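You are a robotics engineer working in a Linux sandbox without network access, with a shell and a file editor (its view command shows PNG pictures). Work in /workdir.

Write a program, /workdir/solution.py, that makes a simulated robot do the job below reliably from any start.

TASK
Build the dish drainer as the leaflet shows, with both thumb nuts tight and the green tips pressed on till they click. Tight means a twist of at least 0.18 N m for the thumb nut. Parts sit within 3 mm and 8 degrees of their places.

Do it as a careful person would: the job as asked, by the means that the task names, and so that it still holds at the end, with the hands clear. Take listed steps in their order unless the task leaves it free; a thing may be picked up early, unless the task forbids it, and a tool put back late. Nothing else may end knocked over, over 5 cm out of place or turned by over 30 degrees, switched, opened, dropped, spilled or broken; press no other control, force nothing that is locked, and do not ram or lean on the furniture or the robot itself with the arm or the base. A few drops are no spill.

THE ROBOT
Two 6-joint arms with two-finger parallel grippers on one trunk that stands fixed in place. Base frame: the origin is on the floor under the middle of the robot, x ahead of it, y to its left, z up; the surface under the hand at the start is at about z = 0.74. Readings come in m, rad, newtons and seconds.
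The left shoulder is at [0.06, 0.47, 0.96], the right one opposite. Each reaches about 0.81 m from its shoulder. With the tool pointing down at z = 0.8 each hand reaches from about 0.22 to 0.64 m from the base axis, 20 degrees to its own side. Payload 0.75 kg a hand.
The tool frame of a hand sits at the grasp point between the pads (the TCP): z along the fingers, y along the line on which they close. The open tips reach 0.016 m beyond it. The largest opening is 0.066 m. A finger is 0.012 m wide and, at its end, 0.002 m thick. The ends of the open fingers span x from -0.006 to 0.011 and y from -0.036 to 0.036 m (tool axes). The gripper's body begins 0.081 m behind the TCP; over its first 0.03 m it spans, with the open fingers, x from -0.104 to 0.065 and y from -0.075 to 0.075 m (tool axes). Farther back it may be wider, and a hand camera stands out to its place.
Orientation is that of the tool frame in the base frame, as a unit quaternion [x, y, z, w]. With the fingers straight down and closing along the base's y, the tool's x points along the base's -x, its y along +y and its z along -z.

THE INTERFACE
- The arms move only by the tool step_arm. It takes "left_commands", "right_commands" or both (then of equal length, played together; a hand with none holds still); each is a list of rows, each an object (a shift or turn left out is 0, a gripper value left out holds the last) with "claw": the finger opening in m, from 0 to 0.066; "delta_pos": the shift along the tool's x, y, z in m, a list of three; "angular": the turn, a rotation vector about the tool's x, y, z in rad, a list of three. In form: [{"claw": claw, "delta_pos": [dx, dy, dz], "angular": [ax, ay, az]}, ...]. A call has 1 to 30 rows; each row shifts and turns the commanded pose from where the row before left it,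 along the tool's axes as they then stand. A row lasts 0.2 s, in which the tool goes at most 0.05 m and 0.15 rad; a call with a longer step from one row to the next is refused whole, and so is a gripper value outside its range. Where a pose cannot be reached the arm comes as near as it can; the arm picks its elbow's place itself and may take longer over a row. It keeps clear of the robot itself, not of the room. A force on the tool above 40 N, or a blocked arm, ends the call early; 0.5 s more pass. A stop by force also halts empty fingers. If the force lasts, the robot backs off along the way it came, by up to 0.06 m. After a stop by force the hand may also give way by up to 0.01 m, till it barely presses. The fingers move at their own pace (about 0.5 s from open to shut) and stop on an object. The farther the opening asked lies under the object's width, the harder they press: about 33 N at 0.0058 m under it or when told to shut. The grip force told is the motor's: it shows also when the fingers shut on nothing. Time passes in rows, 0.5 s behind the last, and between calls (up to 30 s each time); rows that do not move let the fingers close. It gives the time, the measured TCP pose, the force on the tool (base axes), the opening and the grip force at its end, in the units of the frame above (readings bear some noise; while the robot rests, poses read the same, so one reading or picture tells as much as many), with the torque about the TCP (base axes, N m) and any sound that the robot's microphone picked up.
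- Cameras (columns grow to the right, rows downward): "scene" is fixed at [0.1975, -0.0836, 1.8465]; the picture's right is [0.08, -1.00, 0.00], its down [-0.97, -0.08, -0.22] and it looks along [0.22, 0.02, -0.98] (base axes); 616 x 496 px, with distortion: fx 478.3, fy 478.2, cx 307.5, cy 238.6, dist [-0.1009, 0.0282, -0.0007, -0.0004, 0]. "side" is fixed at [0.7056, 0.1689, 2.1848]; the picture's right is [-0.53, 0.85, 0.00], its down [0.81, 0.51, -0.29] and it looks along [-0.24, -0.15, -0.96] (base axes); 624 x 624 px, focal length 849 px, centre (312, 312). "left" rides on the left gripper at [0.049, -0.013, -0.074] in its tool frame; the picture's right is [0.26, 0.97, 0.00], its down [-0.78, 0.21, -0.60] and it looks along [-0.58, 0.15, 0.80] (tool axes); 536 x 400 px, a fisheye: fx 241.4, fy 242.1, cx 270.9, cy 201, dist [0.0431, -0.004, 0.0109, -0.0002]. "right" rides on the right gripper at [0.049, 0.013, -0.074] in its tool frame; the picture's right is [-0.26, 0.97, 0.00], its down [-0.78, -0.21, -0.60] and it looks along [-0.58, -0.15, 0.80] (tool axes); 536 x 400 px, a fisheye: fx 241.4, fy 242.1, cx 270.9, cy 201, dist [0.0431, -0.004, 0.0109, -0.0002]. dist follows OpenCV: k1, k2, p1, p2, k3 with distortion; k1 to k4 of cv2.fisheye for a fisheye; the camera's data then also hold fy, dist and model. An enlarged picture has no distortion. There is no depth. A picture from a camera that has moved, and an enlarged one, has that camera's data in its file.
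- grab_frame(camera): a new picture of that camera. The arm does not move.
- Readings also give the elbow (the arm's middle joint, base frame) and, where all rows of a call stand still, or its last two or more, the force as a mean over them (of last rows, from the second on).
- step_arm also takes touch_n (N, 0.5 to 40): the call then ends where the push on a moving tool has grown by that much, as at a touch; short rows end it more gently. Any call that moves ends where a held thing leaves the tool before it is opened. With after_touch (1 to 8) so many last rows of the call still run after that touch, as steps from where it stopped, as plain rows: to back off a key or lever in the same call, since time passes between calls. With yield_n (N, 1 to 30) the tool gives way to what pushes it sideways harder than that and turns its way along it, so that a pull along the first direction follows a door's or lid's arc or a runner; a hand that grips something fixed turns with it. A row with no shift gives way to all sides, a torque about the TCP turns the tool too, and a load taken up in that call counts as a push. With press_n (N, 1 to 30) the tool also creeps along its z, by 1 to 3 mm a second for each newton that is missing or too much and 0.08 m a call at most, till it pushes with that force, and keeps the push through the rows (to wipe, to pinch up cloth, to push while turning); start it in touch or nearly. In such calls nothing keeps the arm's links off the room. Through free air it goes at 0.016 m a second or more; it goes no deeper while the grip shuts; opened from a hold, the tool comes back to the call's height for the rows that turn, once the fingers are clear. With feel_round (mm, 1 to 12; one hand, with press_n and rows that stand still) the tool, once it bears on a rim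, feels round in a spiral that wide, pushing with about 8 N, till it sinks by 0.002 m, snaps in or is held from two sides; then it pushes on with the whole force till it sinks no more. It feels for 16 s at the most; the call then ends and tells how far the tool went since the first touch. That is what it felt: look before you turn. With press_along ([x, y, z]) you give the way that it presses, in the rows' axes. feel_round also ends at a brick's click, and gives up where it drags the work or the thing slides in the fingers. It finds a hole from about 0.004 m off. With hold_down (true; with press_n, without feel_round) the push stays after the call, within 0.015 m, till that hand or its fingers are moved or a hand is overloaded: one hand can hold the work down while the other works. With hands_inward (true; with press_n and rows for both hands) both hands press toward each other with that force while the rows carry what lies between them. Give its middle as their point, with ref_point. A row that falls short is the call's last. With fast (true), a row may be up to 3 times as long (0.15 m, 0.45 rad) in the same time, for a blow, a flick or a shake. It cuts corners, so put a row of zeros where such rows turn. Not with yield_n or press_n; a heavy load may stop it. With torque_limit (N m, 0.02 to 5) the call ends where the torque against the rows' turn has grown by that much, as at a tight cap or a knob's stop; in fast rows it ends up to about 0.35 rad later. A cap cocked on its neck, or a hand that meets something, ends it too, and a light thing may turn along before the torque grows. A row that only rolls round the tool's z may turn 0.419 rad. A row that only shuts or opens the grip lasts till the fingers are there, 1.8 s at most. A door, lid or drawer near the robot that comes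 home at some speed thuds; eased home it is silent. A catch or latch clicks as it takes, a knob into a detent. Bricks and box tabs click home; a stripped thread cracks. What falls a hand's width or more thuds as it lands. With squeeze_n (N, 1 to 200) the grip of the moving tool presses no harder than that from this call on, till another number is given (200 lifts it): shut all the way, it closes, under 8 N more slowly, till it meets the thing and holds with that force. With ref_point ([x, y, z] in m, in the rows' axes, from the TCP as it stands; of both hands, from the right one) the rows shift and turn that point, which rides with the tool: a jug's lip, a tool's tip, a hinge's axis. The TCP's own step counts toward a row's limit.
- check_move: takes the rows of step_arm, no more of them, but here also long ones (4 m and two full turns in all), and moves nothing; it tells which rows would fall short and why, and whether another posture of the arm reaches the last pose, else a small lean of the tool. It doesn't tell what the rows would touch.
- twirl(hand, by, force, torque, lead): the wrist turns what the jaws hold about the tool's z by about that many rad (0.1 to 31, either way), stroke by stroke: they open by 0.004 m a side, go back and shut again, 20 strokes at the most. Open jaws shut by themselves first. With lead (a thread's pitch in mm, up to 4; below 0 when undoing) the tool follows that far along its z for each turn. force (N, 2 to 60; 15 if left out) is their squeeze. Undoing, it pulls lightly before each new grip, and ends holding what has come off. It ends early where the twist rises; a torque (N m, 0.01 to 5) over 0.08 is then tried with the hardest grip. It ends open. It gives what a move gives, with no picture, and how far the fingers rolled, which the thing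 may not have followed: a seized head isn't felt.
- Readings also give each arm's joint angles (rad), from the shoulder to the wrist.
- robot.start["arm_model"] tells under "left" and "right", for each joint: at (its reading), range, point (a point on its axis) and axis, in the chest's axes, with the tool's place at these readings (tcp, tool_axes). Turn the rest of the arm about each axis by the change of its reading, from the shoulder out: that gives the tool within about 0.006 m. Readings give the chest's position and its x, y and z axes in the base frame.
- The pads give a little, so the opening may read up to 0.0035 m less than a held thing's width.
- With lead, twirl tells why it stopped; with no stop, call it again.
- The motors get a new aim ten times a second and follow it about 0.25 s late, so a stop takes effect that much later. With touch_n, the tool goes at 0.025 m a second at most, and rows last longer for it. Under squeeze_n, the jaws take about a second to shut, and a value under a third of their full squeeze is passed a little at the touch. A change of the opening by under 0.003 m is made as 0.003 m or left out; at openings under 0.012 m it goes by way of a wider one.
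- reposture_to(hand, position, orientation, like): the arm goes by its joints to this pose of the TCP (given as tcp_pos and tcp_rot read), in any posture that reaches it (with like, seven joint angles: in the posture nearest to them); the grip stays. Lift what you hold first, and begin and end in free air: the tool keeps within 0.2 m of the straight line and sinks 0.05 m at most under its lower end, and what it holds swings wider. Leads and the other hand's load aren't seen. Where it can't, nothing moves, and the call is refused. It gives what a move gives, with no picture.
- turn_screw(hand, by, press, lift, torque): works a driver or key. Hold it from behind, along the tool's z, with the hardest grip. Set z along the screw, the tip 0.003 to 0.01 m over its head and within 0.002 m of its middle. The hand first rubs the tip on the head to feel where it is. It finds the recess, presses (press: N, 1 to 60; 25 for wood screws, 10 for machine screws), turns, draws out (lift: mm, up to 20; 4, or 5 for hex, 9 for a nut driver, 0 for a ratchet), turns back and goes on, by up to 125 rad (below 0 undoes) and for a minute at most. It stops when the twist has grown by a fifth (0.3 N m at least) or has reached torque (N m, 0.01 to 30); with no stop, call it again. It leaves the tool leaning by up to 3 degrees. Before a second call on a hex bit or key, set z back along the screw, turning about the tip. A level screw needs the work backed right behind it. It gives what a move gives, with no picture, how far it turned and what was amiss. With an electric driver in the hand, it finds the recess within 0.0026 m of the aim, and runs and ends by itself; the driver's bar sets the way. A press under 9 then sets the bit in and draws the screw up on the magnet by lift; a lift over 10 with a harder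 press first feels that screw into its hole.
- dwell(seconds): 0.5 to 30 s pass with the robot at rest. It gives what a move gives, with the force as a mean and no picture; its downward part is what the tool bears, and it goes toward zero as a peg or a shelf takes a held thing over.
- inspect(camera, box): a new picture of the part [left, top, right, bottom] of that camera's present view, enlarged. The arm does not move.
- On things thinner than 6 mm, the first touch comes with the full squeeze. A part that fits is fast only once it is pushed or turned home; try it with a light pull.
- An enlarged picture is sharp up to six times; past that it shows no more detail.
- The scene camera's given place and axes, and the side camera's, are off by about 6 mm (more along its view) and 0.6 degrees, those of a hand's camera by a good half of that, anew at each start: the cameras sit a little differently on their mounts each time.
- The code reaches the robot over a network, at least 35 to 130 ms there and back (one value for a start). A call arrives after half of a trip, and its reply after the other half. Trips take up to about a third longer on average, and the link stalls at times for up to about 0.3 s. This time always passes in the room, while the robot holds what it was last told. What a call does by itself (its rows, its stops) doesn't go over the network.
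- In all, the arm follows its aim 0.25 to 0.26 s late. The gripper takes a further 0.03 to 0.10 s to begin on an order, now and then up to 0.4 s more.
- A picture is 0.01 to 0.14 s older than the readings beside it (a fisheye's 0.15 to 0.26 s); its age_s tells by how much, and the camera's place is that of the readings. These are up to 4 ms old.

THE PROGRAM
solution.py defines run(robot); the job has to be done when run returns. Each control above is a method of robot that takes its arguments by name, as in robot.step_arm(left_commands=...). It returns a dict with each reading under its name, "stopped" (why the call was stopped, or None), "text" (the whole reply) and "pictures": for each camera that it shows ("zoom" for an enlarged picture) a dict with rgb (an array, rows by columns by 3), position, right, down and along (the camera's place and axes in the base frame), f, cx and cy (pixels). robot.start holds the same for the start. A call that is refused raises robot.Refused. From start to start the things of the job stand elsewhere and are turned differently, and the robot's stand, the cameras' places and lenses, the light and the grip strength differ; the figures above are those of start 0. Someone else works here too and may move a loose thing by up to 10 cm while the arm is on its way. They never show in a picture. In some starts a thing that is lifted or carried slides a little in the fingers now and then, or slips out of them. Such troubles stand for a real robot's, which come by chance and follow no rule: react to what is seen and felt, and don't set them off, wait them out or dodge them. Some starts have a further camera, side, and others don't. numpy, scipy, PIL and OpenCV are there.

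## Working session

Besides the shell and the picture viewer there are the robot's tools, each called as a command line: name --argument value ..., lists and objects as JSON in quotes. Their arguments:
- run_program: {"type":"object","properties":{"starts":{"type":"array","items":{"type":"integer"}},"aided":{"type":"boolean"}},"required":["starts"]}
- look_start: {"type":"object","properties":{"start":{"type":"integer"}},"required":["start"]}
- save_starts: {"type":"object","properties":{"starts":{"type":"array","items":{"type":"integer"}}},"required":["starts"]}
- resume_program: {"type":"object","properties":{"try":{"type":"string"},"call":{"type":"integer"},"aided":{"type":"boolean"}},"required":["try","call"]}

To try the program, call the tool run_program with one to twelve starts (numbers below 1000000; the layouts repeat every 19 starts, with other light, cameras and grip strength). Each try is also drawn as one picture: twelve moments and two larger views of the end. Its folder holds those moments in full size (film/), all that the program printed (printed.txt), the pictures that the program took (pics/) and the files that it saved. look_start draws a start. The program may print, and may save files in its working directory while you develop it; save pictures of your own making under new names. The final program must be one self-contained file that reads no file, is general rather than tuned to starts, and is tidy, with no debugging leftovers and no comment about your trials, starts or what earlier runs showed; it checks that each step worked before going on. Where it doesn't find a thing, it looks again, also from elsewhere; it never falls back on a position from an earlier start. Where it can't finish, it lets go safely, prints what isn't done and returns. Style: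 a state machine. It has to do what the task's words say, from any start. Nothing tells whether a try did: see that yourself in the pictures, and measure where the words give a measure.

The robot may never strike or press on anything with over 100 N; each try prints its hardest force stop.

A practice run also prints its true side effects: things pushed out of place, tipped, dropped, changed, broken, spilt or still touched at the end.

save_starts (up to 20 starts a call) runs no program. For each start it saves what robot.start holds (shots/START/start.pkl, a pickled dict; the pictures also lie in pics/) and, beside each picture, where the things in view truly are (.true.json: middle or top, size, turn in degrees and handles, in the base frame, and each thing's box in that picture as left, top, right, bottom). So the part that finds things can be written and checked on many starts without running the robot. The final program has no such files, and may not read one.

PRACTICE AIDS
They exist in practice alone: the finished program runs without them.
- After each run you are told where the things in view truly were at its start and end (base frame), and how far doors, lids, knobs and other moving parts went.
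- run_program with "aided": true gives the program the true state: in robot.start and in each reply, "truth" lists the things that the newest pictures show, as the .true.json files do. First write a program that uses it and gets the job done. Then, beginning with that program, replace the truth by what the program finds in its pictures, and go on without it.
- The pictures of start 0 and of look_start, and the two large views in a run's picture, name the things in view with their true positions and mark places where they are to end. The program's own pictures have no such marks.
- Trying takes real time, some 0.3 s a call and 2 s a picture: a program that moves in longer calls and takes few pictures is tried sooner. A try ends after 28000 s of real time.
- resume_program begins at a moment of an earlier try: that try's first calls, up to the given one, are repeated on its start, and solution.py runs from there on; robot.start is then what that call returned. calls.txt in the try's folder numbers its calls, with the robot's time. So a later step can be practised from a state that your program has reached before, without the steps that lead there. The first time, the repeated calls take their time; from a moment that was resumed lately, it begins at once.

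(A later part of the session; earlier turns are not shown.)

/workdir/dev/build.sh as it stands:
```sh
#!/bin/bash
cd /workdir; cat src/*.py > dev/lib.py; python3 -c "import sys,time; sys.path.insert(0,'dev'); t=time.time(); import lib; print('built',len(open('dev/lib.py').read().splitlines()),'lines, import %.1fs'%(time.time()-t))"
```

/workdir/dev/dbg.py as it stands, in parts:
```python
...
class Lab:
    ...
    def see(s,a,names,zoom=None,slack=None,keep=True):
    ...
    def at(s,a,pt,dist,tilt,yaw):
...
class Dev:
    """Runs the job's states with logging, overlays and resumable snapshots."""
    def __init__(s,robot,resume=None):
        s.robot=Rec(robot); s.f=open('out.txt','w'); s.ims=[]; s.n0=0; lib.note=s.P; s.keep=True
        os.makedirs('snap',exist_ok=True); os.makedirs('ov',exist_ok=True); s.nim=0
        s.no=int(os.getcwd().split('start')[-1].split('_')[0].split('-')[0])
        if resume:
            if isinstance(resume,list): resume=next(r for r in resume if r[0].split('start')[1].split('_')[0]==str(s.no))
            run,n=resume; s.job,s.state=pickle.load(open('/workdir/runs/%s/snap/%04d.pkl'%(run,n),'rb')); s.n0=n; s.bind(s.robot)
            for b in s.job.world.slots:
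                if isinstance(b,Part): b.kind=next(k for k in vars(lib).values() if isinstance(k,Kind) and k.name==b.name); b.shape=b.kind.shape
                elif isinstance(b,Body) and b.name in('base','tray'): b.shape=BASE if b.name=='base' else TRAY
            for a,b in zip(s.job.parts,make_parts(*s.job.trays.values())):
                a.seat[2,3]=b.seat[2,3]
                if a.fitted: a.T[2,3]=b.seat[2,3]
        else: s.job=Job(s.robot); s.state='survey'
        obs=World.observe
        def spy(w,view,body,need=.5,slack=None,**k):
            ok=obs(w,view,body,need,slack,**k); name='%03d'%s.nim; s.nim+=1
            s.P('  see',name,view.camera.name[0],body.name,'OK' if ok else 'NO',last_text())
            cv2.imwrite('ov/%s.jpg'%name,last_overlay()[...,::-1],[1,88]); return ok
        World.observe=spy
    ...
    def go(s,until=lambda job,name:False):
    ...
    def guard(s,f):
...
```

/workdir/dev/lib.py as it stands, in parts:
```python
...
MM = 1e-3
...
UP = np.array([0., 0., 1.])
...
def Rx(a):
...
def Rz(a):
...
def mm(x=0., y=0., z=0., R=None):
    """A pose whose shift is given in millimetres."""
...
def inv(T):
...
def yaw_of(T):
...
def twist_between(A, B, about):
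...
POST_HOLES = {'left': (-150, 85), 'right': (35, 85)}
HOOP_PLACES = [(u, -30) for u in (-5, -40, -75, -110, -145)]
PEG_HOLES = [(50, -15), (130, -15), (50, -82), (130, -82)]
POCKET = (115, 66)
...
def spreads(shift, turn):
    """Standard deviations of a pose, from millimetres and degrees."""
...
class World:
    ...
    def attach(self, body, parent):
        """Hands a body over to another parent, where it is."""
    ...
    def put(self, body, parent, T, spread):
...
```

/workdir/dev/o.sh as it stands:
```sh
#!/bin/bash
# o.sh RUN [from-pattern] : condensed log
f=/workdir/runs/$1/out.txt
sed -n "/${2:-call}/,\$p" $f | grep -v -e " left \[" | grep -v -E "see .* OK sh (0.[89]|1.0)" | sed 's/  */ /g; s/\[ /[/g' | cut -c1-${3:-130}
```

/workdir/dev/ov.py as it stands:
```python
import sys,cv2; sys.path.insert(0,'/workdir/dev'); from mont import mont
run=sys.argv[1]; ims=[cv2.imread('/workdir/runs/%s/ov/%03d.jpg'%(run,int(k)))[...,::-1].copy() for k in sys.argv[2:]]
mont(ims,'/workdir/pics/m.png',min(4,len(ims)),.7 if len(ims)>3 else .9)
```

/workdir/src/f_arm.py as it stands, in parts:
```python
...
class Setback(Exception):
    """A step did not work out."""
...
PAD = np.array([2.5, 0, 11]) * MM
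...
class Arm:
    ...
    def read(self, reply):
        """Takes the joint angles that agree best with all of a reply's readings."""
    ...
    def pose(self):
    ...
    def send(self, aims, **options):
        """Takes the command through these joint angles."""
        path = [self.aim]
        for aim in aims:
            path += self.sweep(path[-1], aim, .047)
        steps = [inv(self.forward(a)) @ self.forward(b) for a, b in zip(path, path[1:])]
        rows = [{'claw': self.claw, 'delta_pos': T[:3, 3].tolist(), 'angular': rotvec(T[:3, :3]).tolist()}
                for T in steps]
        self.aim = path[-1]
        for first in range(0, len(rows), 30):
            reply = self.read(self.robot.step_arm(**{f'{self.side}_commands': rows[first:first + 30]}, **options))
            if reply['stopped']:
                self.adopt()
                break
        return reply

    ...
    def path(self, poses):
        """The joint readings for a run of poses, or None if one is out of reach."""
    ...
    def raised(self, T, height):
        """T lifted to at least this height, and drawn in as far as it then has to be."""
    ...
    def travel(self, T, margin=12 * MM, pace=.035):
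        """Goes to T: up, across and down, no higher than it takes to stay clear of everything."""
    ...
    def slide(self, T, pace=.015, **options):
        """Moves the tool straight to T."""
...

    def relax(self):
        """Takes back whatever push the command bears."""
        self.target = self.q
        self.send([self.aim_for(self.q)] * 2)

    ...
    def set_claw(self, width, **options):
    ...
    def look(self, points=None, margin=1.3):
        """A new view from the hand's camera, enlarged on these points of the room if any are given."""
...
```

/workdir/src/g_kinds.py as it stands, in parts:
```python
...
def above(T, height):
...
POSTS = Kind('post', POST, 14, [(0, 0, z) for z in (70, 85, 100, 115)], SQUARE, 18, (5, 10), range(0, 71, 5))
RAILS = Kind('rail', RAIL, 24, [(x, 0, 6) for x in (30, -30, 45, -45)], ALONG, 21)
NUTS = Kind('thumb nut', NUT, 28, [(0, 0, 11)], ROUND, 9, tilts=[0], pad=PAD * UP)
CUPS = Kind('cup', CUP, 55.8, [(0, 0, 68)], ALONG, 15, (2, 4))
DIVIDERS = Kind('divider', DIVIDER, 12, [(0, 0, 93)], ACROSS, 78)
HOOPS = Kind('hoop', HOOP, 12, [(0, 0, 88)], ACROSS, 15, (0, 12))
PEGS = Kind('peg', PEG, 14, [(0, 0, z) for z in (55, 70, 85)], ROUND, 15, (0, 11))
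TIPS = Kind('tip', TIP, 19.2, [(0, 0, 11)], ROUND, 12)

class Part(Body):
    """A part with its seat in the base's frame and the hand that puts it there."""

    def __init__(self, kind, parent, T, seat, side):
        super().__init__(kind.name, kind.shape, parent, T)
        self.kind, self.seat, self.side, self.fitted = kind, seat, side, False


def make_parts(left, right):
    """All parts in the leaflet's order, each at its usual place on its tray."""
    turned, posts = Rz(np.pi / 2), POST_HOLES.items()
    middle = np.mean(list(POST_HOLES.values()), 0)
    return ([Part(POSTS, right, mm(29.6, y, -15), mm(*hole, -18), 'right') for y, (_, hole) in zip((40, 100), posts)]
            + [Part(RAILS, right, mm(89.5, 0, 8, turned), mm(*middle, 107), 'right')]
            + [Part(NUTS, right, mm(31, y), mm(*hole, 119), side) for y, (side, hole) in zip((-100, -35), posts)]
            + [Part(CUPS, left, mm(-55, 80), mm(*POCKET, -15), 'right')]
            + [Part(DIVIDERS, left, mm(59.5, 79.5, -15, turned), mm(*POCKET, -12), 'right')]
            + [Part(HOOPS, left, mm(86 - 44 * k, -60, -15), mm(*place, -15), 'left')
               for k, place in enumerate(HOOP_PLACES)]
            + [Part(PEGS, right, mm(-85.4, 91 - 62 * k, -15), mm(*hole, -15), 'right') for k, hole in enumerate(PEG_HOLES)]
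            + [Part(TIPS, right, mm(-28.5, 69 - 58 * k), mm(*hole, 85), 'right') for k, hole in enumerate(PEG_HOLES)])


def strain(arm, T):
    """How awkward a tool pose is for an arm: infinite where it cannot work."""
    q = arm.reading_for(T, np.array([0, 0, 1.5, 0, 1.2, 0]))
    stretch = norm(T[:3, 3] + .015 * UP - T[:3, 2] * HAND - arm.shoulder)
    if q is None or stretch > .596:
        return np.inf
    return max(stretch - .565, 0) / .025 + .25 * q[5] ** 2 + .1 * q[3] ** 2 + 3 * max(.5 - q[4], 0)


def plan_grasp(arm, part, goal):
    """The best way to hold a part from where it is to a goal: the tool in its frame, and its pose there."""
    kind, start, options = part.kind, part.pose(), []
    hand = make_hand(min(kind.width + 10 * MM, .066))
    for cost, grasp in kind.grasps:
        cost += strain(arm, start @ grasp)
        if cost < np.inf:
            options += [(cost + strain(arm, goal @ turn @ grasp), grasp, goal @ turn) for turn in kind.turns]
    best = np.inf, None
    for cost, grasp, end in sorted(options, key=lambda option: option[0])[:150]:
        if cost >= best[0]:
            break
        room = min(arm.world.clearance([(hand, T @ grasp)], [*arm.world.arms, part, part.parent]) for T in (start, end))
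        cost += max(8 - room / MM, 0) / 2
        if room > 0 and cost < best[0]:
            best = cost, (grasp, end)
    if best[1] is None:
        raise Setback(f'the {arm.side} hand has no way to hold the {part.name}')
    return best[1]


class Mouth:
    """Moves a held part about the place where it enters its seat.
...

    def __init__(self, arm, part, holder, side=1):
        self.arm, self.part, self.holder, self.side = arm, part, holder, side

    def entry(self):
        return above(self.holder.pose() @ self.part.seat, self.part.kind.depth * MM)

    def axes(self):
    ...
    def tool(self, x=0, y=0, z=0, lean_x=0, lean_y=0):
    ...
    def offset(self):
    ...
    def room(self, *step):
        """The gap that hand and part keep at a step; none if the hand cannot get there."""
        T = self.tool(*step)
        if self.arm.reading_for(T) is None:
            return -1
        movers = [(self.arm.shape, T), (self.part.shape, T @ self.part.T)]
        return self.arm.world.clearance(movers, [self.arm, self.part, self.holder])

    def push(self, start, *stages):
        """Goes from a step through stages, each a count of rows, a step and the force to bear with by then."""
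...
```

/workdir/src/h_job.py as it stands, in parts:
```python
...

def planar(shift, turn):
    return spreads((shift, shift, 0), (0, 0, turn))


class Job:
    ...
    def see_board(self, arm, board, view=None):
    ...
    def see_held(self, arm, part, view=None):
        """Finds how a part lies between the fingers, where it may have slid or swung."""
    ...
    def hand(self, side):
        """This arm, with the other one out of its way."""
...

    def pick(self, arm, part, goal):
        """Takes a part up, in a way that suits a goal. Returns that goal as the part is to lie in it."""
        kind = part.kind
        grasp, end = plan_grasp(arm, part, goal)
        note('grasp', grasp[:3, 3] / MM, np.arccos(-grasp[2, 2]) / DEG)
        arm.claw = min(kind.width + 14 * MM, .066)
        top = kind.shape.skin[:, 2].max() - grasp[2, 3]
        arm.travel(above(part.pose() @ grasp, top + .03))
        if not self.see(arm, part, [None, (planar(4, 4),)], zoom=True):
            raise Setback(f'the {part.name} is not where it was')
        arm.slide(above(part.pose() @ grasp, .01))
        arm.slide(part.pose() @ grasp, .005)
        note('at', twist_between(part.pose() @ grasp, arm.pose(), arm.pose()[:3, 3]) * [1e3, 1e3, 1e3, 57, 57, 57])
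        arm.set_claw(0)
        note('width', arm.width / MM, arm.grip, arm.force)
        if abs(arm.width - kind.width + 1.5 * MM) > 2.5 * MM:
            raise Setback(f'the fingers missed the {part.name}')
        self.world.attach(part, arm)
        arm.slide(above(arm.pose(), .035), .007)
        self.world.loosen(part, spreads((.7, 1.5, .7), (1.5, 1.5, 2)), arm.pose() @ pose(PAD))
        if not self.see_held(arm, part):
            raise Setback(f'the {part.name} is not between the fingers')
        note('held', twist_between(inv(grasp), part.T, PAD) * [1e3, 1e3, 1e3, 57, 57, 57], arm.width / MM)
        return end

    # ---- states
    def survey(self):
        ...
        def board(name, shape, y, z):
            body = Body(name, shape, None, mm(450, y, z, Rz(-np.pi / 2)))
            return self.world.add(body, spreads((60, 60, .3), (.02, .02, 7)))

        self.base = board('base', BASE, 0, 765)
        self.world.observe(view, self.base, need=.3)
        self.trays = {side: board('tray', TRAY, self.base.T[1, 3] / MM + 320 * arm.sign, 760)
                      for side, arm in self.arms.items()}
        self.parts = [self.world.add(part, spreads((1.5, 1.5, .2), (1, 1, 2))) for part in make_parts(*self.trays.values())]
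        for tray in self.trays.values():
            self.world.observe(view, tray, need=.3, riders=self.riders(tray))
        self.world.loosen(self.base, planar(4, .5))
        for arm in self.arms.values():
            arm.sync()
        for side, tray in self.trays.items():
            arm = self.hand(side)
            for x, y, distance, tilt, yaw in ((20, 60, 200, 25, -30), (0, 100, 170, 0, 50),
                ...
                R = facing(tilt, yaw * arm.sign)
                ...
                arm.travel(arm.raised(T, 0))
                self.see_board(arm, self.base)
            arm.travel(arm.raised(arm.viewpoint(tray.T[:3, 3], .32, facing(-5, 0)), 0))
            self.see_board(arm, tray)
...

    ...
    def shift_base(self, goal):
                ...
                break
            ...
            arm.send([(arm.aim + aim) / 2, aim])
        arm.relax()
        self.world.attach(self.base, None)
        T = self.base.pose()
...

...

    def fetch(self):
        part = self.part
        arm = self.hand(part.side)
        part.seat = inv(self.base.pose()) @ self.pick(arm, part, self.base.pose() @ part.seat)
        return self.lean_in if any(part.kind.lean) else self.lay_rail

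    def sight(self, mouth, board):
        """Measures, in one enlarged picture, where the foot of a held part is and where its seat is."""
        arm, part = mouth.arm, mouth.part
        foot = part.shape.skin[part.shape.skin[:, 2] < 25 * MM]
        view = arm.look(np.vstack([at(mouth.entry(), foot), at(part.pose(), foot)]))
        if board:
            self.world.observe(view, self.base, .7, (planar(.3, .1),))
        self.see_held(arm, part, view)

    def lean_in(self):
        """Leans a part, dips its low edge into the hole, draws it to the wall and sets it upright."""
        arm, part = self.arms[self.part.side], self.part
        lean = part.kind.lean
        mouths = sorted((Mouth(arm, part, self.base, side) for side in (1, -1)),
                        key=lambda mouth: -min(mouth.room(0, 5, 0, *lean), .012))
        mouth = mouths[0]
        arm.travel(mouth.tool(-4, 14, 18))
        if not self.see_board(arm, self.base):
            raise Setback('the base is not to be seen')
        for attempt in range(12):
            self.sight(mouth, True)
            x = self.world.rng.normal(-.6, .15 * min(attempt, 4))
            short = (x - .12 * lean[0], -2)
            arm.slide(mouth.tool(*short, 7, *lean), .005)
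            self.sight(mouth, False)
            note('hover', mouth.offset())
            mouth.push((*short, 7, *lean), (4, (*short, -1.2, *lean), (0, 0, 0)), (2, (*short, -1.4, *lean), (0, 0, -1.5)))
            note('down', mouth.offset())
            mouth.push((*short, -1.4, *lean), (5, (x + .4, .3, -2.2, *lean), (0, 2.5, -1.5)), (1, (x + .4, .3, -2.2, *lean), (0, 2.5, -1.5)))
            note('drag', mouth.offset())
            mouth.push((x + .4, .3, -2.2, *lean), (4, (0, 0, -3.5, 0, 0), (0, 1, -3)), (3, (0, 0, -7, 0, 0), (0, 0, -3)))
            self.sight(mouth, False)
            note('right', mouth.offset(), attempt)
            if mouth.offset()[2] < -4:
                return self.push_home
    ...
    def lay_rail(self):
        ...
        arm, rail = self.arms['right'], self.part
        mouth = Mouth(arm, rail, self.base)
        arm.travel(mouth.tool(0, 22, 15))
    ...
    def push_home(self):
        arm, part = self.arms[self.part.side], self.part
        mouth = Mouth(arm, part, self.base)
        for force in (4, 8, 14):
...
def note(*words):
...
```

```bash
cd /workdir; dev/o.sh 024_start0 turn 230
```

```text
282 turn [0.76 -6.05 -4.94] q5 2.683 lag 16.7 w 26.6 g 33 [-0.23, -0.07, 0.08] [3.4 2.4 3.4] ["right joints allow a turn about the tool's z of: [0.349, -5.76]", 'stops so far: 1']
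282 see 000 r thumb nut NO sh 0.42 n 32 d [0.6 2.5 0. ] [-2.6 0.1 0.3]
282 see 001 r thumb nut NO sh 0.41 n 31 d [1.2 3.9 2.9] [16.7 -3.8 -2.2]
282 nut [0.76 -6.05 -4.94]
288 back [-0.23 -2.57 -7.75] q5 -2.695 lag -5.4 w 41.8 g 0 [-0.04, -0.06, 0.01] [-3.4 -3.2 0.5] ["right joints allow a turn about the tool's z of: [5.76, -0.349]", 'stops so far: 1']
289 shut [0.48 -3.07 -7.76] q5 -2.697 lag -2.6 w 28.1 g 33 [-0.2, 0.12, 0.01] [0.9 0.9 2.5] ["right joints allow a turn about the tool's z of: [5.76, -0.349]", 'stops so far: 1']
293 turn [-1.07 -5.29 -9.61] q5 2.691 lag 8.6 w 26.6 g 33 [-0.05, -0.16, 0.05] [-0.2 -0.9 1.1] ["right joints allow a turn about the tool's z of: [0.349, -5.76]", 'stops so far: 1']
293 see 002 r thumb nut NO sh 0.30 n 31 d [0.4 2.5 -0.7] [-1.5 0.2 0.3]
293 see 003 r thumb nut NO sh 0.54 n 31 d [-0.4 2.5 -5. ] [-17.8 2. 3.5]
293 nut [-1.07 -5.29 -9.61]
298 back [-0.48 -2.74 -8.36] q5 -2.693 lag -6.6 w 41.8 g 0 [0.01, -0.05, 0.01] [-4.3 -4.6 -0.5] ["right joints allow a turn about the tool's z of: [5.76, -0.349]", 'stops so far: 1']
299 shut [-0.32 -2.65 -8.53] q5 -2.697 lag -2.6 w 27.4 g 33 [-0.2, 0.15, 0.03] [0.8 -0.1 0.5] ["right joints allow a turn about the tool's z of: [5.76, -0.349]", 'stops so far: 1']
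303 turn [-1.09 -4.51 -10.26] q5 2.686 lag 13.8 w 26.3 g 33 [0.11, -0.23, -0.04] [-2. -4.2 0.6] ["right joints allow a turn about the tool's z of: [0.349, -5.76]", 'stops so far: 1']
303 see 004 r thumb nut NO sh 0.18 n 31 d [0. 0.1 -0.1] [0.2 -0.2 0. ]
303 see 005 r thumb nut OK sh 0.66 n 31 d [0.3 4.2 -3.9] [-16.9 1.9 3.2]
303 nut [-6.23 -3.42 -5.78]
308 back [-3.4 1.75 -6.16] q5 -2.695 lag -5.5 w 42.1 g 0 [0.09, -0.09, -0.06] [-1.8 -1.7 0. ] ["right joints allow a turn about the tool's z of: [5.76, -0.349]", 'stops so far: 1']
309 shut [-3.98 1.96 -6.17] q5 -2.703 lag 3.2 w 27.4 g 33 [0.1, -0.12, -0.07] [-5.3 -4.1 -0.1] ["right joints allow a turn about the tool's z of: [5.76, -0.349]", 'stops so far: 1']
313 turn [-6.6 -2.85 -6.58] q5 2.683 lag 17.1 w 26.3 g 29 [-0.24, -0.06, 0.09] [0.8 0.3 0.6] ["right joints allow a turn about the tool's z of: [0.349, -5.76]", 'stops so far: 1']
313 see 006 r thumb nut OK sh 0.62 n 31 d [-0.7 -2.9 -1.3] [-4.6 0.5 1. ]
313 nut [-4.06 -3.26 -6.62]
318 back [-2.08 -0.02 -5.91] q5 -2.696 lag -3.8 w 42.5 g 0 [-0.08, 0.09, -0.02] [1.2 1. 0.6] ["right joints allow a turn about the tool's z of: [5.76, -0.349]", 'stops so far: 1']
319 shut [-1.93 -0.09 -5.95] q5 -2.702 lag 1.6 w 28.1 g 33 [0.03, -0.05, -0.05] [-2.3 -1.2 -0.2] ["right joints allow a turn about the tool's z of: [5.76, -0.349]", 'stops so far: 1']
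322 STOP stopped in row 13 (right hand): the held thing left the tool; the commanded pose is now the measured one
322 turn [-6.56 -6.26 -7.19] q5 2.189 lag 0.0 w 0.0 g 26 [-0.2, 0.05, 0.02] [1.2 -0.3 0.1] ["right joints allow a turn about the tool's z of: [0.873, -5.236]", 'stops so far: 1', 'stopped in row 13 (right hand): the held thing lef
322 see 007 r thumb nut NO sh 0.11 n 11 d [0.3 1.4 0.4] [-0.4 0.1 -0. ]
322 see 008 r thumb nut NO sh 0.18 n 8 d [0.5 2.2 0.5] [-7. 1.5 1.2]
322 nut [-6.56 -6.26 -7.19]
327 back [-7.68 -5.27 -7.6 ] q5 -2.695 lag -5.1 w 42.1 g 0 [-0.04, 0.01, 0.02] [-0.6 -0.3 0.2] ["right joints allow a turn about the tool's z of: [5.76, -0.349]", 'stops so far: 1']
329 shut [-7.51 -5.55 -7.31] q5 -2.701 lag 1.3 w 24.5 g 33 [-0.19, -0.06, 0.02] [-0.9 -0.5 -0.4] ["right joints allow a turn about the tool's z of: [5.76, -0.349]", 'stops so far: 1']
330 STOP stopped in row 4 (right hand): the held thing left the tool; the commanded pose is now the measured one
330 turn [-9.21 -9.12 -7.05] q5 -1.279 lag 0.0 w 0.0 g 25 [-0.03, -0.01, -0.05] [0.7 0.2 -0.8] ["right joints allow a turn about the tool's z of: [4.189, -1.745]", 'stops so far: 1', 'stopped in row 4 (right hand): the held thing 
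330 see 009 r thumb nut NO sh 0.06 n 14 d [-0.1 -0.2 -0.1] [0.8 -0.2 -0.2]
330 see 010 r thumb nut NO none
330 nut [-9.21 -9.12 -7.05]
333 back [-10.39 -11.41 -7.39] q5 -2.687 lag -12.7 w 41.8 g 0 [0.13, 0.01, -0.03] [-0.3 -1.7 1.6] ["right joints allow a turn about the tool's z of: [5.76, -0.349]", 'stops so far: 1']
335 shut [-4.49 -6.62 -4.48] q5 -2.695 lag -5.1 w 0.0 g 25 [0.13, -0.04, -0.1] [0.1 3. 1.1] ["right joints allow a turn about the tool's z of: [5.76, -0.349]", 'stops so far: 1']
338 turn [-10.87 -11.4 -6.71] q5 2.686 lag 14.0 w 0.0 g 25 [-0.04, 0.19, 0.03] [0.8 0.7 0.9] ["right joints allow a turn about the tool's z of: [0.349, -5.76]", 'stops so far: 1']
338 see 011 r thumb nut NO sh 0.29 n 13 d [0.2 0.7 0.4] [0.6 -0.1 -0.2]
338 see 012 r thumb nut NO sh 0.39 n 13 d [-0.1 3.1 -4.2] [-1.6 0.3 0.2]
338 nut [-10.87 -11.4 -6.71]
343 back [-0.96 5.44 -5.41] q5 -2.681 lag -19.4 w 41.4 g 0 [0.13, 0.09, -0.13] [-4.1 0.1 -0.2] ["right joints allow a turn about the tool's z of: [5.76, -0.349]", 'stops so far: 1']
345 shut [-8.49 -4.98 -5.8 ] q5 -2.702 lag 1.5 w 0.0 g 17 [0.04, -0.03, -0.04] [-4.4 -4. 0.7] ["right joints allow a turn about the tool's z of: [5.76, -0.349]", 'stops so far: 1']
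348 turn [-3.25 -3.61 -4.17] q5 2.697 lag 3.2 w 0.0 g 17 [0.08, -0.02, -0.03] [-2.4 1.7 1.1] ["right joints allow a turn about the tool's z of: [0.349, -5.76]", 'stops so far: 1']
348 see 013 r thumb nut NO sh 0.00 n 14 d [0. 0. 0.] [0. -0. -0.]
348 see 014 r thumb nut NO none
348 nut [-3.25 -3.61 -4.17]
354 back [-10.28 -10.23 -5.09] q5 -2.693 lag -6.8 w 42.5 g 0 [-0.15, 0.08, 0.04] [0.2 0.3 1.1] ["right joints allow a turn about the tool's z of: [5.76, -0.349]", 'stops so far: 1']
355 shut [-10.3 -10.67 -5.18] q5 -2.704 lag 3.6 w 27.7 g 33 [0.07, -0.08, -0.05] [-1.7 -2.2 0.3] ["right joints allow a turn about the tool's z of: [5.76, -0.349]", 'stops so far: 1']
358 turn [-10.48 -12.65 -5.34] q5 2.688 lag 11.6 w 27.0 g 30 [0.07, -0.25, -0.02] [-0.6 -0.6 0.4] ["right joints allow a turn about the tool's z of: [0.349, -5.76]", 'stops so far: 1']
358 see 015 r thumb nut NO sh 0.57 n 31 d [0.3 -1.2 1.4] [-2. -0.2 -0.2]
358 see 016 r thumb nut OK sh 0.66 n 31 d [0.3 -1. 2.8] [0.1 -0.3 -0.3]
358 nut [-10.69 -12.59 -8.35]
364 back [-9.57 -9.03 -8.74] q5 -2.690 lag -10.1 w 42.1 g 0 [0.08, -0.05, -0.02] [-1.9 -1.5 -0.1] ["right joints allow a turn about the tool's z of: [5.76, -0.349]", 'stops so far: 1']
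365 shut [-9.95 -9.52 -8.76] q5 -2.698 lag -2.2 w 27.4 g 33 [-0.22, 0.03, 0.01] [3.2 1.9 1.9] ["right joints allow a turn about the tool's z of: [5.76, -0.349]", 'stops so far: 1']
365 == call 229 None thumb nut
```

```bash
cd /workdir; python3 dev/ov.py 024_start0 0 2 4 6 7 9 13 15
```

```text
(no output)
```

View /workdir/pics/m.png

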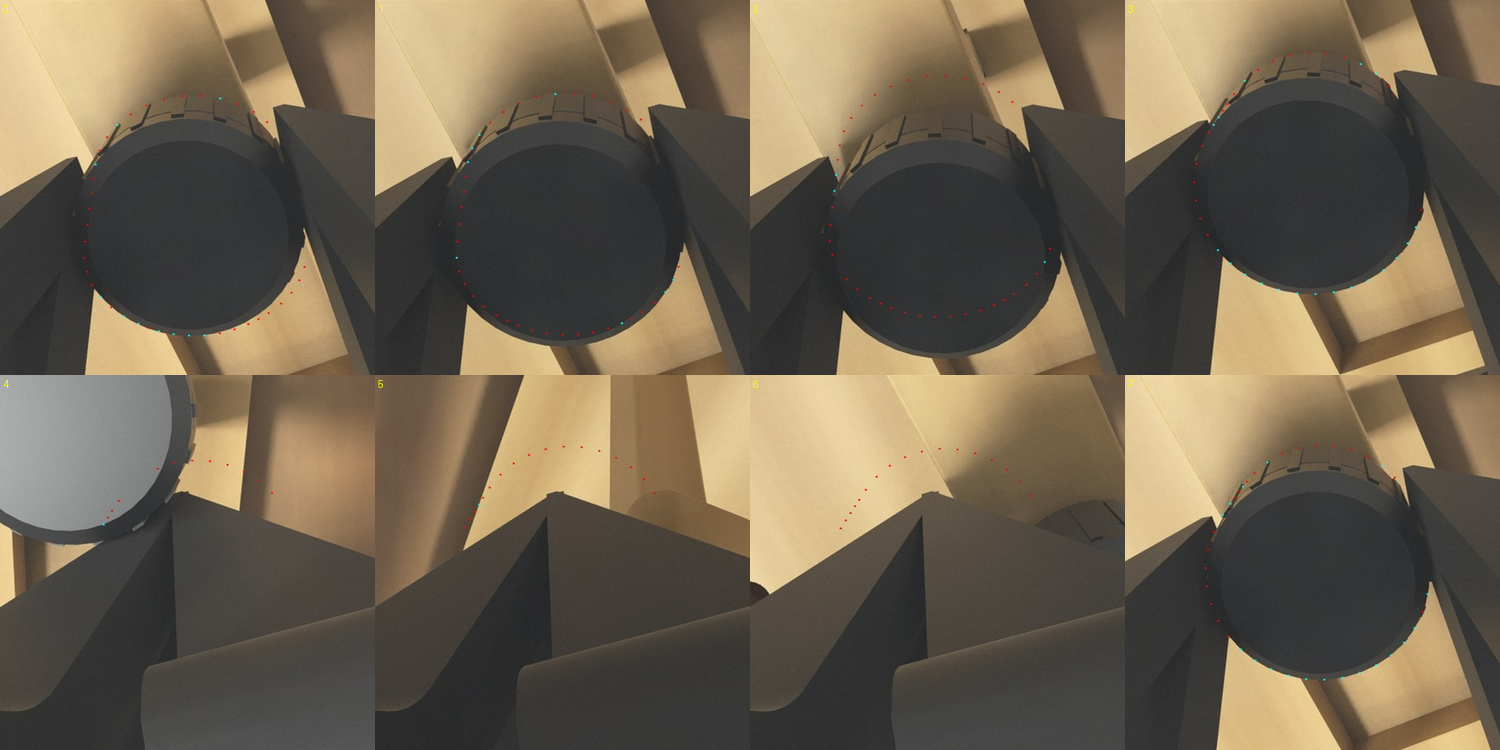

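```bash
cd /workdir; python3 - <<'E'
p='src/f_arm.py'; s=open(p).read()
s=s.replace('''    def relax(self):''','''    def roll(self, angle, pace, **options):
        """Turns the last joint alone to this angle. Tells whether a stop ended the turn early."""
        count = int(abs(angle - self.aim[5]) / pace) + 1
        rows = [{'claw': self.claw, 'angular': [0, 0, (angle - self.aim[5]) / count]}] * count
        self.aim = np.r_[self.aim[:5], angle]
        return self.play(rows, **options)['stopped']

    def relax(self):''')
s=s.replace('''        self.aim = path[-1]
        for first in''','''        self.aim = path[-1]
        return self.play(rows, **options)

    def play(self, rows, **options):
        for first in''')
open(p,'w').write(s)

p='src/g_kinds.py'; s=open(p).read()
old=s[s.index("class Part(Body):"):s.index("def strain(")]
new='''class Part(Body):
    """A part with its seat in the frame of what holds it there, and the hand that puts it in."""

    def __init__(self, kind, parent, T, holder, seat, side):
        super().__init__(kind.name, kind.shape, parent, T)
        self.kind, self.holder, self.seat, self.side, self.fitted = kind, holder, seat, side, False

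    def goal(self):
        return self.holder.pose() @ self.seat


def make_parts(base, left, right):
    """All parts in the leaflet's order, each at its usual place on its tray."""
    turned, middle = Rz(np.pi / 2), np.mean(list(POST_HOLES.values()), 0)
    posts = [Part(POSTS, right, mm(29.6, y, -15), base, mm(*hole, -18), 'right')
             for y, hole in zip((40, 100), POST_HOLES.values())]
    rail = Part(RAILS, right, mm(89.5, 0, 8, turned), base, mm(*middle, 107), 'right')
    nuts = [Part(NUTS, right, mm(31, y), post, mm(z=137), side) for y, post, side in zip((-100, -35), posts, POST_HOLES)]
    cup = Part(CUPS, left, mm(-55, 80), base, mm(*POCKET, -15), 'right')
    divider = Part(DIVIDERS, left, mm(59.5, 79.5, -15, turned), cup, mm(z=3), 'right')
    hoops = [Part(HOOPS, left, mm(86 - 44 * k, -60, -15), base, mm(*place, -15), 'left')
             for k, place in enumerate(HOOP_PLACES)]
    pegs = [Part(PEGS, right, mm(-85.4, 91 - 62 * k, -15), base, mm(*hole, -18), 'right')
            for k, hole in enumerate(PEG_HOLES)]
    tips = [Part(TIPS, right, mm(-28.5, 69 - 58 * k), peg, mm(z=100), 'right') for k, peg in enumerate(pegs)]
    return [*posts, rail, *nuts, cup, divider, *hoops, *pegs, *tips]


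'''
s=s.replace(old,new)
s=s.replace('''    if best[1] is None:
        raise Setback(f'the {arm.side} hand has no way to hold the {part.name}')
''','')
s=s.replace('''the tool in its frame, and its pose there."""''','''the tool in its frame and its pose there, or None."""''')
s=s.replace('''    def __init__(self, arm, part, holder, side=1):
        self.arm, self.part, self.holder, self.side = arm, part, holder, side

    def entry(self):
        return above(self.holder.pose() @ self.part.seat, self.part.kind.depth * MM)
''','''    def __init__(self, arm, part, side=1):
        self.arm, self.part, self.side = arm, part, side

    def entry(self):
        return above(self.part.goal(), self.part.kind.depth * MM)
''')
s=s.replace("[self.arm, self.part, self.holder])","[self.arm, self.part, self.part.holder])")
s=s.replace("ROUND, 9, tilts=[0], pad=PAD * UP)","ROUND, 9, tilts=[0], pad=PAD * [.4, 1, 1])")
open(p,'w').write(s)

p='src/h_job.py'; s=open(p).read()
s=s.replace("make_parts(*self.trays.values())","make_parts(self.base, *self.trays.values())")
s=s.replace("Mouth(arm, part, self.base, side)","Mouth(arm, part, side)").replace("Mouth(arm, rail, self.base)","Mouth(arm, rail)").replace("Mouth(arm, part, self.base)","Mouth(arm, part)")
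s=s.replace('''    def pick(self, arm, part, goal):
        """Takes a part up, in a way that suits a goal. Returns that goal as the part is to lie in it."""
        kind = part.kind
        grasp, end = plan_grasp(arm, part, goal)
''','''    def pick(self, arm, part, grasp):
        """Takes a part up, with the tool at this pose in the part's frame."""
        kind = part.kind
''')
s=s.replace("arm.width / MM)\n        return end\n","arm.width / MM)\n")
old=s[s.index("    def fetch(self):"):s.index("    def sight(")]
new='''    def fetch(self):
        part = self.part
        plan = plan_grasp(self.arms[part.side], part, part.goal())
        if not plan:
            return self.pass_over
        self.pick(self.hand(part.side), part, plan[0])
        part.seat = inv(part.holder.pose()) @ plan[1]
        return {RAILS.name: self.lay_rail, NUTS.name: self.start_nut}.get(part.name, self.lean_in)

    def pass_over(self):
        """Has the other hand stand a part on the base, where both hands reach it."""
        part = self.part
        arm = self.hand('left' if part.side == 'right' else 'right')
        spot = min((self.base.pose() @ mm(u, -40) for u in range(-100, 100, 5)), key=lambda T: abs(T[1, 3]))
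        plan = plan_grasp(arm, part, spot)
        if not plan:
            raise Setback(f'no hand has a way to hold the {part.name}')
        self.pick(arm, part, plan[0])
        spot = inv(self.base.pose()) @ plan[1]
        arm.travel(above(self.base.pose() @ spot, .02) @ inv(part.T))
        view = arm.look()
        self.see_board(arm, self.base, view)
        self.see_held(arm, part, view)
        arm.slide(above(self.base.pose() @ spot, -.002) @ inv(part.T), .003)
        note('set', twist_between(spot, inv(self.base.pose()) @ part.pose(), spot[:3, 3]) * [1e3, 1e3, 1e3, 57, 57, 57])
        self.release(arm, part, self.base, spot, spreads((2, 2, .2), (.2, .2, 3)))
        return self.fetch

    def release(self, arm, part, parent, T, spread):
        """Lets a part go, which then lies at T on a parent, and lifts the hand clear of it."""
        arm.relax()
        self.world.put(part, parent, T, spread)
        arm.set_claw(min(part.kind.width + 16 * MM, .066), squeeze_n=200)
        arm.slide(arm.raised(arm.pose(), at(part.pose(), part.shape.skin)[:, 2].max() + .03), .008)

    def start_nut(self):
        """Sets a nut on its stud, with the wrist wound back for the first stroke."""
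        arm, nut = self.arms[self.part.side], self.part
        mouth = Mouth(arm, nut)
        arm.travel(mouth.tool(0, 24, 15))
        view = arm.look()
        self.see_board(arm, self.base, view)
        self.see(arm, nut.holder, [(spreads(.1, (1, 1, .5)),)], zoom=True)
        note('post', twist_between(nut.holder.seat, nut.holder.T, nut.holder.seat[:3, 3]) * [1e3, 1e3, 1e3, 57, 57, 57])
        arm.slide(mouth.tool(0, 0, 12))
        nut.seat = nut.seat @ pose(R=Rz(arm.q[5] + STROKE))
        arm.roll(-STROKE, .4)
        for attempt in range(6):
            x, y = self.world.rng.normal(size=2) * .5 * attempt
            arm.slide(mouth.tool(x, y, 6), .005)
            self.see_held(arm, nut)
            mouth.push((x, y, 6, 0, 0), (6, (x, y, -5, 0, 0), (0, 0, -1)))
            note('on', mouth.offset())
            if mouth.offset()[2] < -2.2:
                return self.turn_nut
        raise Setback('the thumb nut did not find its stud')

    def turn_nut(self):
        """Runs a nut down stroke by stroke, then tightens it slowly."""
        arm, nut = self.arms[self.part.side], self.part
        for stroke in range(9):
            height = (nut.pose() - nut.goal())[2, 3]
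            stopped = arm.roll(STROKE, .3, torque_limit=.14)
            note('stroke', height / MM, (nut.pose() - nut.goal())[:3, 3] / MM, arm.q[5], arm.width / MM, stopped)
            if stopped:
                stopped = arm.roll(min(arm.q[5] + 1, 2.95), .035, torque_limit=.28)
                note('tight', (nut.pose() - nut.goal())[:3, 3] / MM, arm.q[5], arm.width / MM, stopped)
                if stopped:
                    return self.let_go
            arm.relax()
            self.world.put(nut, nut.holder, mm(z=(inv(nut.holder.pose()) @ nut.pose())[2, 3] / MM), spreads((2, 2, .7), (1, 1, 1)))
            arm.set_claw(.046)
            arm.roll(-STROKE, .4)
            self.see(arm, nut, zoom=True, need=.5)
            T = pose(nut.pose()[:3, 3] + 11 * MM * UP, Rz(yaw_of(arm.pose())) @ Rx(np.pi)) @ pose(-PAD * [.6, 1, 1])
            note('regrip', nut.T[:3, 3] / MM, twist_between(T, arm.pose(), T[:3, 3])[:3] / MM)
            arm.slide(T, .003)
            arm.set_claw(0)
            self.world.attach(nut, arm)
            arm.slide(above(arm.pose(), -.002), .003)
        raise Setback('the thumb nut does not get tight')

'''
s=s.replace(old,new)
old=s[s.index("        arm.relax()\n        self.world.put(part, self.base, part.seat"):s.index("        self.see_board(arm, self.base)\n        self.see(arm, part, zoom=True)")]
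s=s.replace(old,"        self.release(arm, part, part.holder, part.seat, spreads((.6, .6, 2), (1, 1, 1)))\n")
s=s.replace("def planar(","STROKE = 2.6\n\n\ndef planar(")
open(p,'w').write(s)
p='/workdir/dev/dbg.py'; s=open(p).read()
s=s.replace("make_parts(*s.job.trays.values())):\n","make_parts(s.job.base,*s.job.trays.values())):\n                if not hasattr(a,'holder'):\n                    a.holder=s.job.base if b.holder is s.job.base else s.job.parts[{'thumb nut':s.job.parts.index(a)-3,'divider':5,'tip':s.job.parts.index(a)-4}[a.name]]\n                    if not a.fitted: a.seat=b.seat\n")
open(p,'w').write(s)
E
dev/build.sh
cat > solution.py <<'E'
import sys; sys.path.insert(0,'/workdir/dev')
from dbg import *
def run(robot):
    d=Dev(robot,[('022_start0',126),('021_start3',118)]); d.guard(lambda:d.go(lambda j,n:j.part and j.part.name=='divider'))
E
```

```text
built 1360 lines, import 0.5s
```

resume_program --try "022_start0" --call 126

```text
start 0: the program ran to its end; ended at 602 s after 218 calls; force stops 0; side effects: none; picture: runs/025_start0/film.png
truly, at the start (base frame, m): dish drainer base middle [0.457, 0.007, 0.752], turned -87.0 degrees; plate hoop middle [0.418, 0.415, 0.793], turned -90.0 degrees; plate hoop middle [0.418, 0.371, 0.793], turned -90.0 degrees; plate hoop middle [0.418, 0.327, 0.793], turned -90.0 degrees; plate hoop middle [0.418, 0.283, 0.793], turned -90.0 degrees; plate hoop middle [0.418, 0.239, 0.793], turned -90.0 degrees; bottle peg middle [0.354, -0.245, 0.801], turned -88.0 degrees; bottle peg middle [0.416, -0.243, 0.801], turned -88.0 degrees; bottle peg middle [0.478, -0.24, 0.801], turned -88.0 degrees; bottle peg middle [0.54, -0.238, 0.801], turned -88.0 degrees; rail post middle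 [0.553, -0.352, 0.818], turned -88.0 degrees; rail post middle [0.493, -0.355, 0.818], turned -88.0 degrees; cloth rail middle [0.456, -0.416, 0.774], turned 2.0 degrees; cutlery cup middle [0.558, 0.38, 0.8], turned -90.0 degrees; cup divider middle [0.555, 0.265, 0.795], turned 0.0 degrees; peg tip middle [0.346, -0.303, 0.771], turned -88.0 degrees
truly, at the end (base frame, m): dish drainer base middle [0.37, -0.008, 0.752], turned -102.0 degrees; plate hoop middle [0.418, 0.415, 0.793], turned -90.0 degrees; plate hoop middle [0.418, 0.371, 0.793], turned -90.0 degrees; plate hoop middle [0.418, 0.327, 0.793], turned -90.0 degrees; plate hoop middle [0.418, 0.283, 0.793], turned -90.0 degrees; plate hoop middle [0.418, 0.239, 0.793], turned -90.0 degrees; bottle peg middle [0.354, -0.245, 0.801], turned -88.0 degrees; bottle peg middle [0.416, -0.243, 0.801], turned -88.0 degrees; bottle peg middle [0.478, -0.24, 0.801], turned -88.0 degrees; bottle peg middle [0.54, -0.238, 0.801], turned -88.0 degrees; rail post middle [0.446, -0.059, 0.82], turned -15.0 degrees; rail post middle [0.483, 0.122, 0.82], turned -104.0 degrees; cloth rail middle [0.465, 0.032, 0.878], turned 79.0 degrees; cutlery cup middle [0.411, -0.134, 0.787], turned -102.0 degrees; cup divider middle [0.555, 0.265, 0.795], turned 0.0 degrees; peg tip middle [0.346, -0.303, 0.771], turned -88.0 degrees
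```

```bash
cd /workdir; dev/o.sh 025_start0 call 190
```

```text
203 == call 126 fetch thumb nut
203 == call 126 pass_over thumb nut
203 grasp [-0.26 0.97 22. ] 0
209 see 000 r thumb nut OK sh 0.73 n 39 d [0.8 0.6 -0.6] [0.7 -0. -0.1]
213 at [0.16 -1.07 0.06 -0.17 -0.1 -0.15]
214 width 26.6 33.4 [1.6 1. -0.3]
216 see 001 r thumb nut OK sh 0.77 n 31 d [-0.1 0.3 -0.2] [0. 0. -0.]
216 held [-0.3 0.47 -0.2 -0.09 0.07 -0. ] 26.6
222 see 003 r thumb nut OK sh 0.66 n 31 d [-0.2 -0.6 0.4] [-0.8 -0.1 0.2]
225 set [-1.48 0.24 -0.21 0.11 0.45 -0.03]
230 == call 139 fetch thumb nut
236 grasp [0.97 -0.26 22. ] 0
242 see 004 l thumb nut OK sh 0.67 n 39 d [1.8 -0.6 -0.4] [-0. 0.8 -0.8]
245 at [-0.04 0.03 2.51 0.04 0.02 0.03]
247 width 26.6 32.7 [-0.7 3.1 -0.1]
249 see 005 l thumb nut OK sh 0.65 n 30 d [0.8 -0.2 1.1] [4.9 -0.1 3.4]
249 held [-0.19 0.69 3.55 -0.58 5.2 2.72] 26.6
249 == call 147 start_nut thumb nut
254 post [0.45 -1.06 -0.15 0.03 -0.22 -0.17]
262 see 008 l thumb nut OK sh 0.63 n 30 d [0.1 -2. 1.7] [-0.7 -1.4 0.8]
264 on [1.77 -0.49 -2.37]
264 == call 155 turn_nut thumb nut
268 stroke 6.632 [3.35 0.83 6.91] 2.591 26.3 None
274 regrip [-0.46 0.44 143.06] [1.26 -2.07 8.86]
284 stroke 6.014 [0.92 -1.95 5.26] 2.592 26.6 None
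289 regrip [-0.09 0.38 142.59] [0.5 -1.97 1. ]
298 stroke 5.386 [1.96 -1.4 5.14] 2.595 26.6 None
304 see 011 l thumb nut OK sh 0.76 n 39 d [-0.5 -1. 0.3] [-0.4 0.1 -0.1]
304 regrip [0.07 0.69 141.52] [1.07 -2.23 2.46]
313 stroke 4.768 [2.66 0.77 5.12] 2.599 27 None
319 see 012 l thumb nut OK sh 0.73 n 39 d [-0.6 -1.7 0.3] [-1.3 1.4 0.7]
319 regrip [0.45 0.91 141.29] [1.43 -1.56 1.5 ]
328 stroke 4.611 [2.74 1.24 4.82] 2.601 27 None
334 regrip [-0.23 0.91 140.78] [0.5 0.01 0.85]
342 stroke 3.667 [3.12 0.04 3.06] 2.596 26.6 None
348 regrip [0.03 0.8 139.23] [0.54 -1.15 2.24]
357 stroke 2.251 [2.96 0.53 2.6 ] 2.595 26.6 None
363 regrip [-0.45 0.5 138.81] [0.74 -0.38 0.43]
369 stroke 1.786 [-0.19 -0.05 1.38] -0.9018 26.6 stopped in row 8 (left hand): the torque grew by the amount asked; the commanded pose is now the measured one
372 tight [-0.05 0.48 1.41] -0.7527 26.6 stopped in row 8 (left hand): the torque grew by the amount asked; the commanded pose is now the measured one
372 == call 213 let_go thumb nut
376 seated [-0.57 0.74 1.7 1.12 0.72 0.31]
376 == call 218 choose thumb nut
376 == call 218 fetch thumb nut
384 grasp [-0.26 0.97 22. ] 0
388 see 018 r thumb nut OK sh 0.77 n 39 d [0.3 -0. 0.1] [0.3 -0.4 -0.2]
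391 at [0.83 -1.17 0.46 -0.13 -0.05 0.22]
393 width 26.6 33.1 [0.5 0.9 -0.1]
395 see 019 r thumb nut OK sh 0.70 n 31 d [-1. 1. -0.2] [0.1 0.1 0.5]
395 held [0.74 0.55 -0.2 -0.49 0.19 0.22] 26.6
395 == call 228 start_nut thumb nut
400 post [-0.52 -0.48 -0.07 -0.93 0.35 -0.43]
405 see 022 r thumb nut OK sh 0.79 n 31 d [0. -0.1 0.1] [-0.4 -0.4 0.5]
408 on [-0.22 0.86 -3.46]
408 == call 236 turn_nut thumb nut
412 stroke 5.544 [0.1 0.03 6.21] 2.592 26.6 None
418 see 023 r thumb nut OK sh 0.78 n 39 d [-1.1 -0.8 2.1] [-0.3 0.7 0.4]
418 regrip [-0.79 0.81 142.59] [2.34 -3.24 2.51]
427 stroke 3.225 [-1.66 1.4 2.61] 2.588 26.6 None
433 see 024 r thumb nut OK sh 0.75 n 39 d [-1.1 2.3 -1.5] [0.5 -0.1 0.5]
433 regrip [-0.96 0.77 140.75] [0.38 -1.71 -0.92]
442 stroke 5.103 [-2.44 0.7 4.35] 2.589 26.6 None
448 see 025 r thumb nut OK sh 0.67 n 39 d [-0.6 -0.1 0.1] [-1.8 -1. -0.9]
448 regrip [-0.4 0.66 141.21] [0.13 -0.87 1.95]
456 stroke 4.033 [-2.5 1.15 4.33] 2.587 27 None
462 regrip [-0.55 1.04 139.86] [0.79 -1.33 3.51]
471 stroke 2.36 [-2.57 1.33 1.03] 2.591 27 None
477 regrip [-0.69 0.39 138.82] [1.02 -0.56 -1.06]
486 stroke 1.533 [-2.61 1.57 1.3 ] 2.586 26.6 None
492 regrip [-0.38 0.83 138.63] [-0.06 -1.28 -2.42]
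501 stroke 3.074 [-2.19 2.35 1.59] 2.589 26.6 None
506 regrip [-0.71 0.87 138.23] [0.4 0.33 0.75]
513 stroke 0.9885 [-1.26 -0.31 0.85] -0.8798 26.6 stopped in row 8 (right hand): the torque grew by the amount asked; the commanded pose is now the measured one
517 tight [-1.56 -0.29 0.58] -0.6993 26.6 stopped in row 8 (right hand): the torque grew by the amount asked; the commanded pose is now the measured one
517 == call 294 let_go thumb nut
522 see 031 r thumb nut OK sh 0.70 n 39 d [2.4 0.9 -1.7] [-0.1 -1.9 -1.6]
522 seated [-1.78 -0.08 1.71 -0.15 -2.45 0.09]
522 == call 299 choose thumb nut
522 == call 299 fetch cup
522 == call 299 pass_over cup
529 grasp [2.5 0. 79. ] 0
537 at [-0.78 0.43 0.02 0.07 0.17 -0.05]
539 width 55.1 33.4 [6.1 -1.1 1.1]
541 held [-0.43 0.38 0.26 -0.38 -0.07 -0.03] 55.1
549 see 035 l cup OK sh 0.70 n 135 d [-0.1 -0.2 0.1] [0. -0.1 -0.1]
552 set [-0.01 0.16 -0.41 0.04 -0.03 0.28]
556 == call 316 fetch cup
562 grasp [-1.53 0. 79.18] 5
571 at [-0.32 -0.01 -2.23 -0.01 0.24 -0.12]
572 width 55.1 33 [1.5 2.6 -0.2]
574 held [-0.54 0.81 -2.19 0.3 -0.15 -0.17] 55.1
574 == call 324 lean_in cup
580 see 040 r cup OK sh 0.74 n 92 d [0. -0. 0.1] [0. -0. -0.]
582 see 041 r cup OK sh 0.72 n 93 d [-0. -0. -0.] [-0. 0. 0.]
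582 hover [-1.18 0.45 5.53]
585 down [-0.56 0.8 -4.06]
588 drag [-0.47 0.77 -2.77]
590 see 042 r cup OK sh 0.70 n 82 d [-0. 0. -0.] [-0. -0. -0.]
590 right [0.47 0.03 -8.4 ] 0
590 == call 333 push_home cup
592 home [-0.67 1.23 -17.19] [1.5 0.4 2.1]
595 home [-0.58 1.42 -16.46] [-1.4 -2.5 -1.7]
597 home [-0.34 0.9 -17.26] [3.7 3.9 -1.2]
597 == call 339 let_go cup
602 seated [0.45 -0.58 -3.68 0.18 0.05 -0.01]
602 == call 344 choose cup
602 == call 344 fetch divider
```

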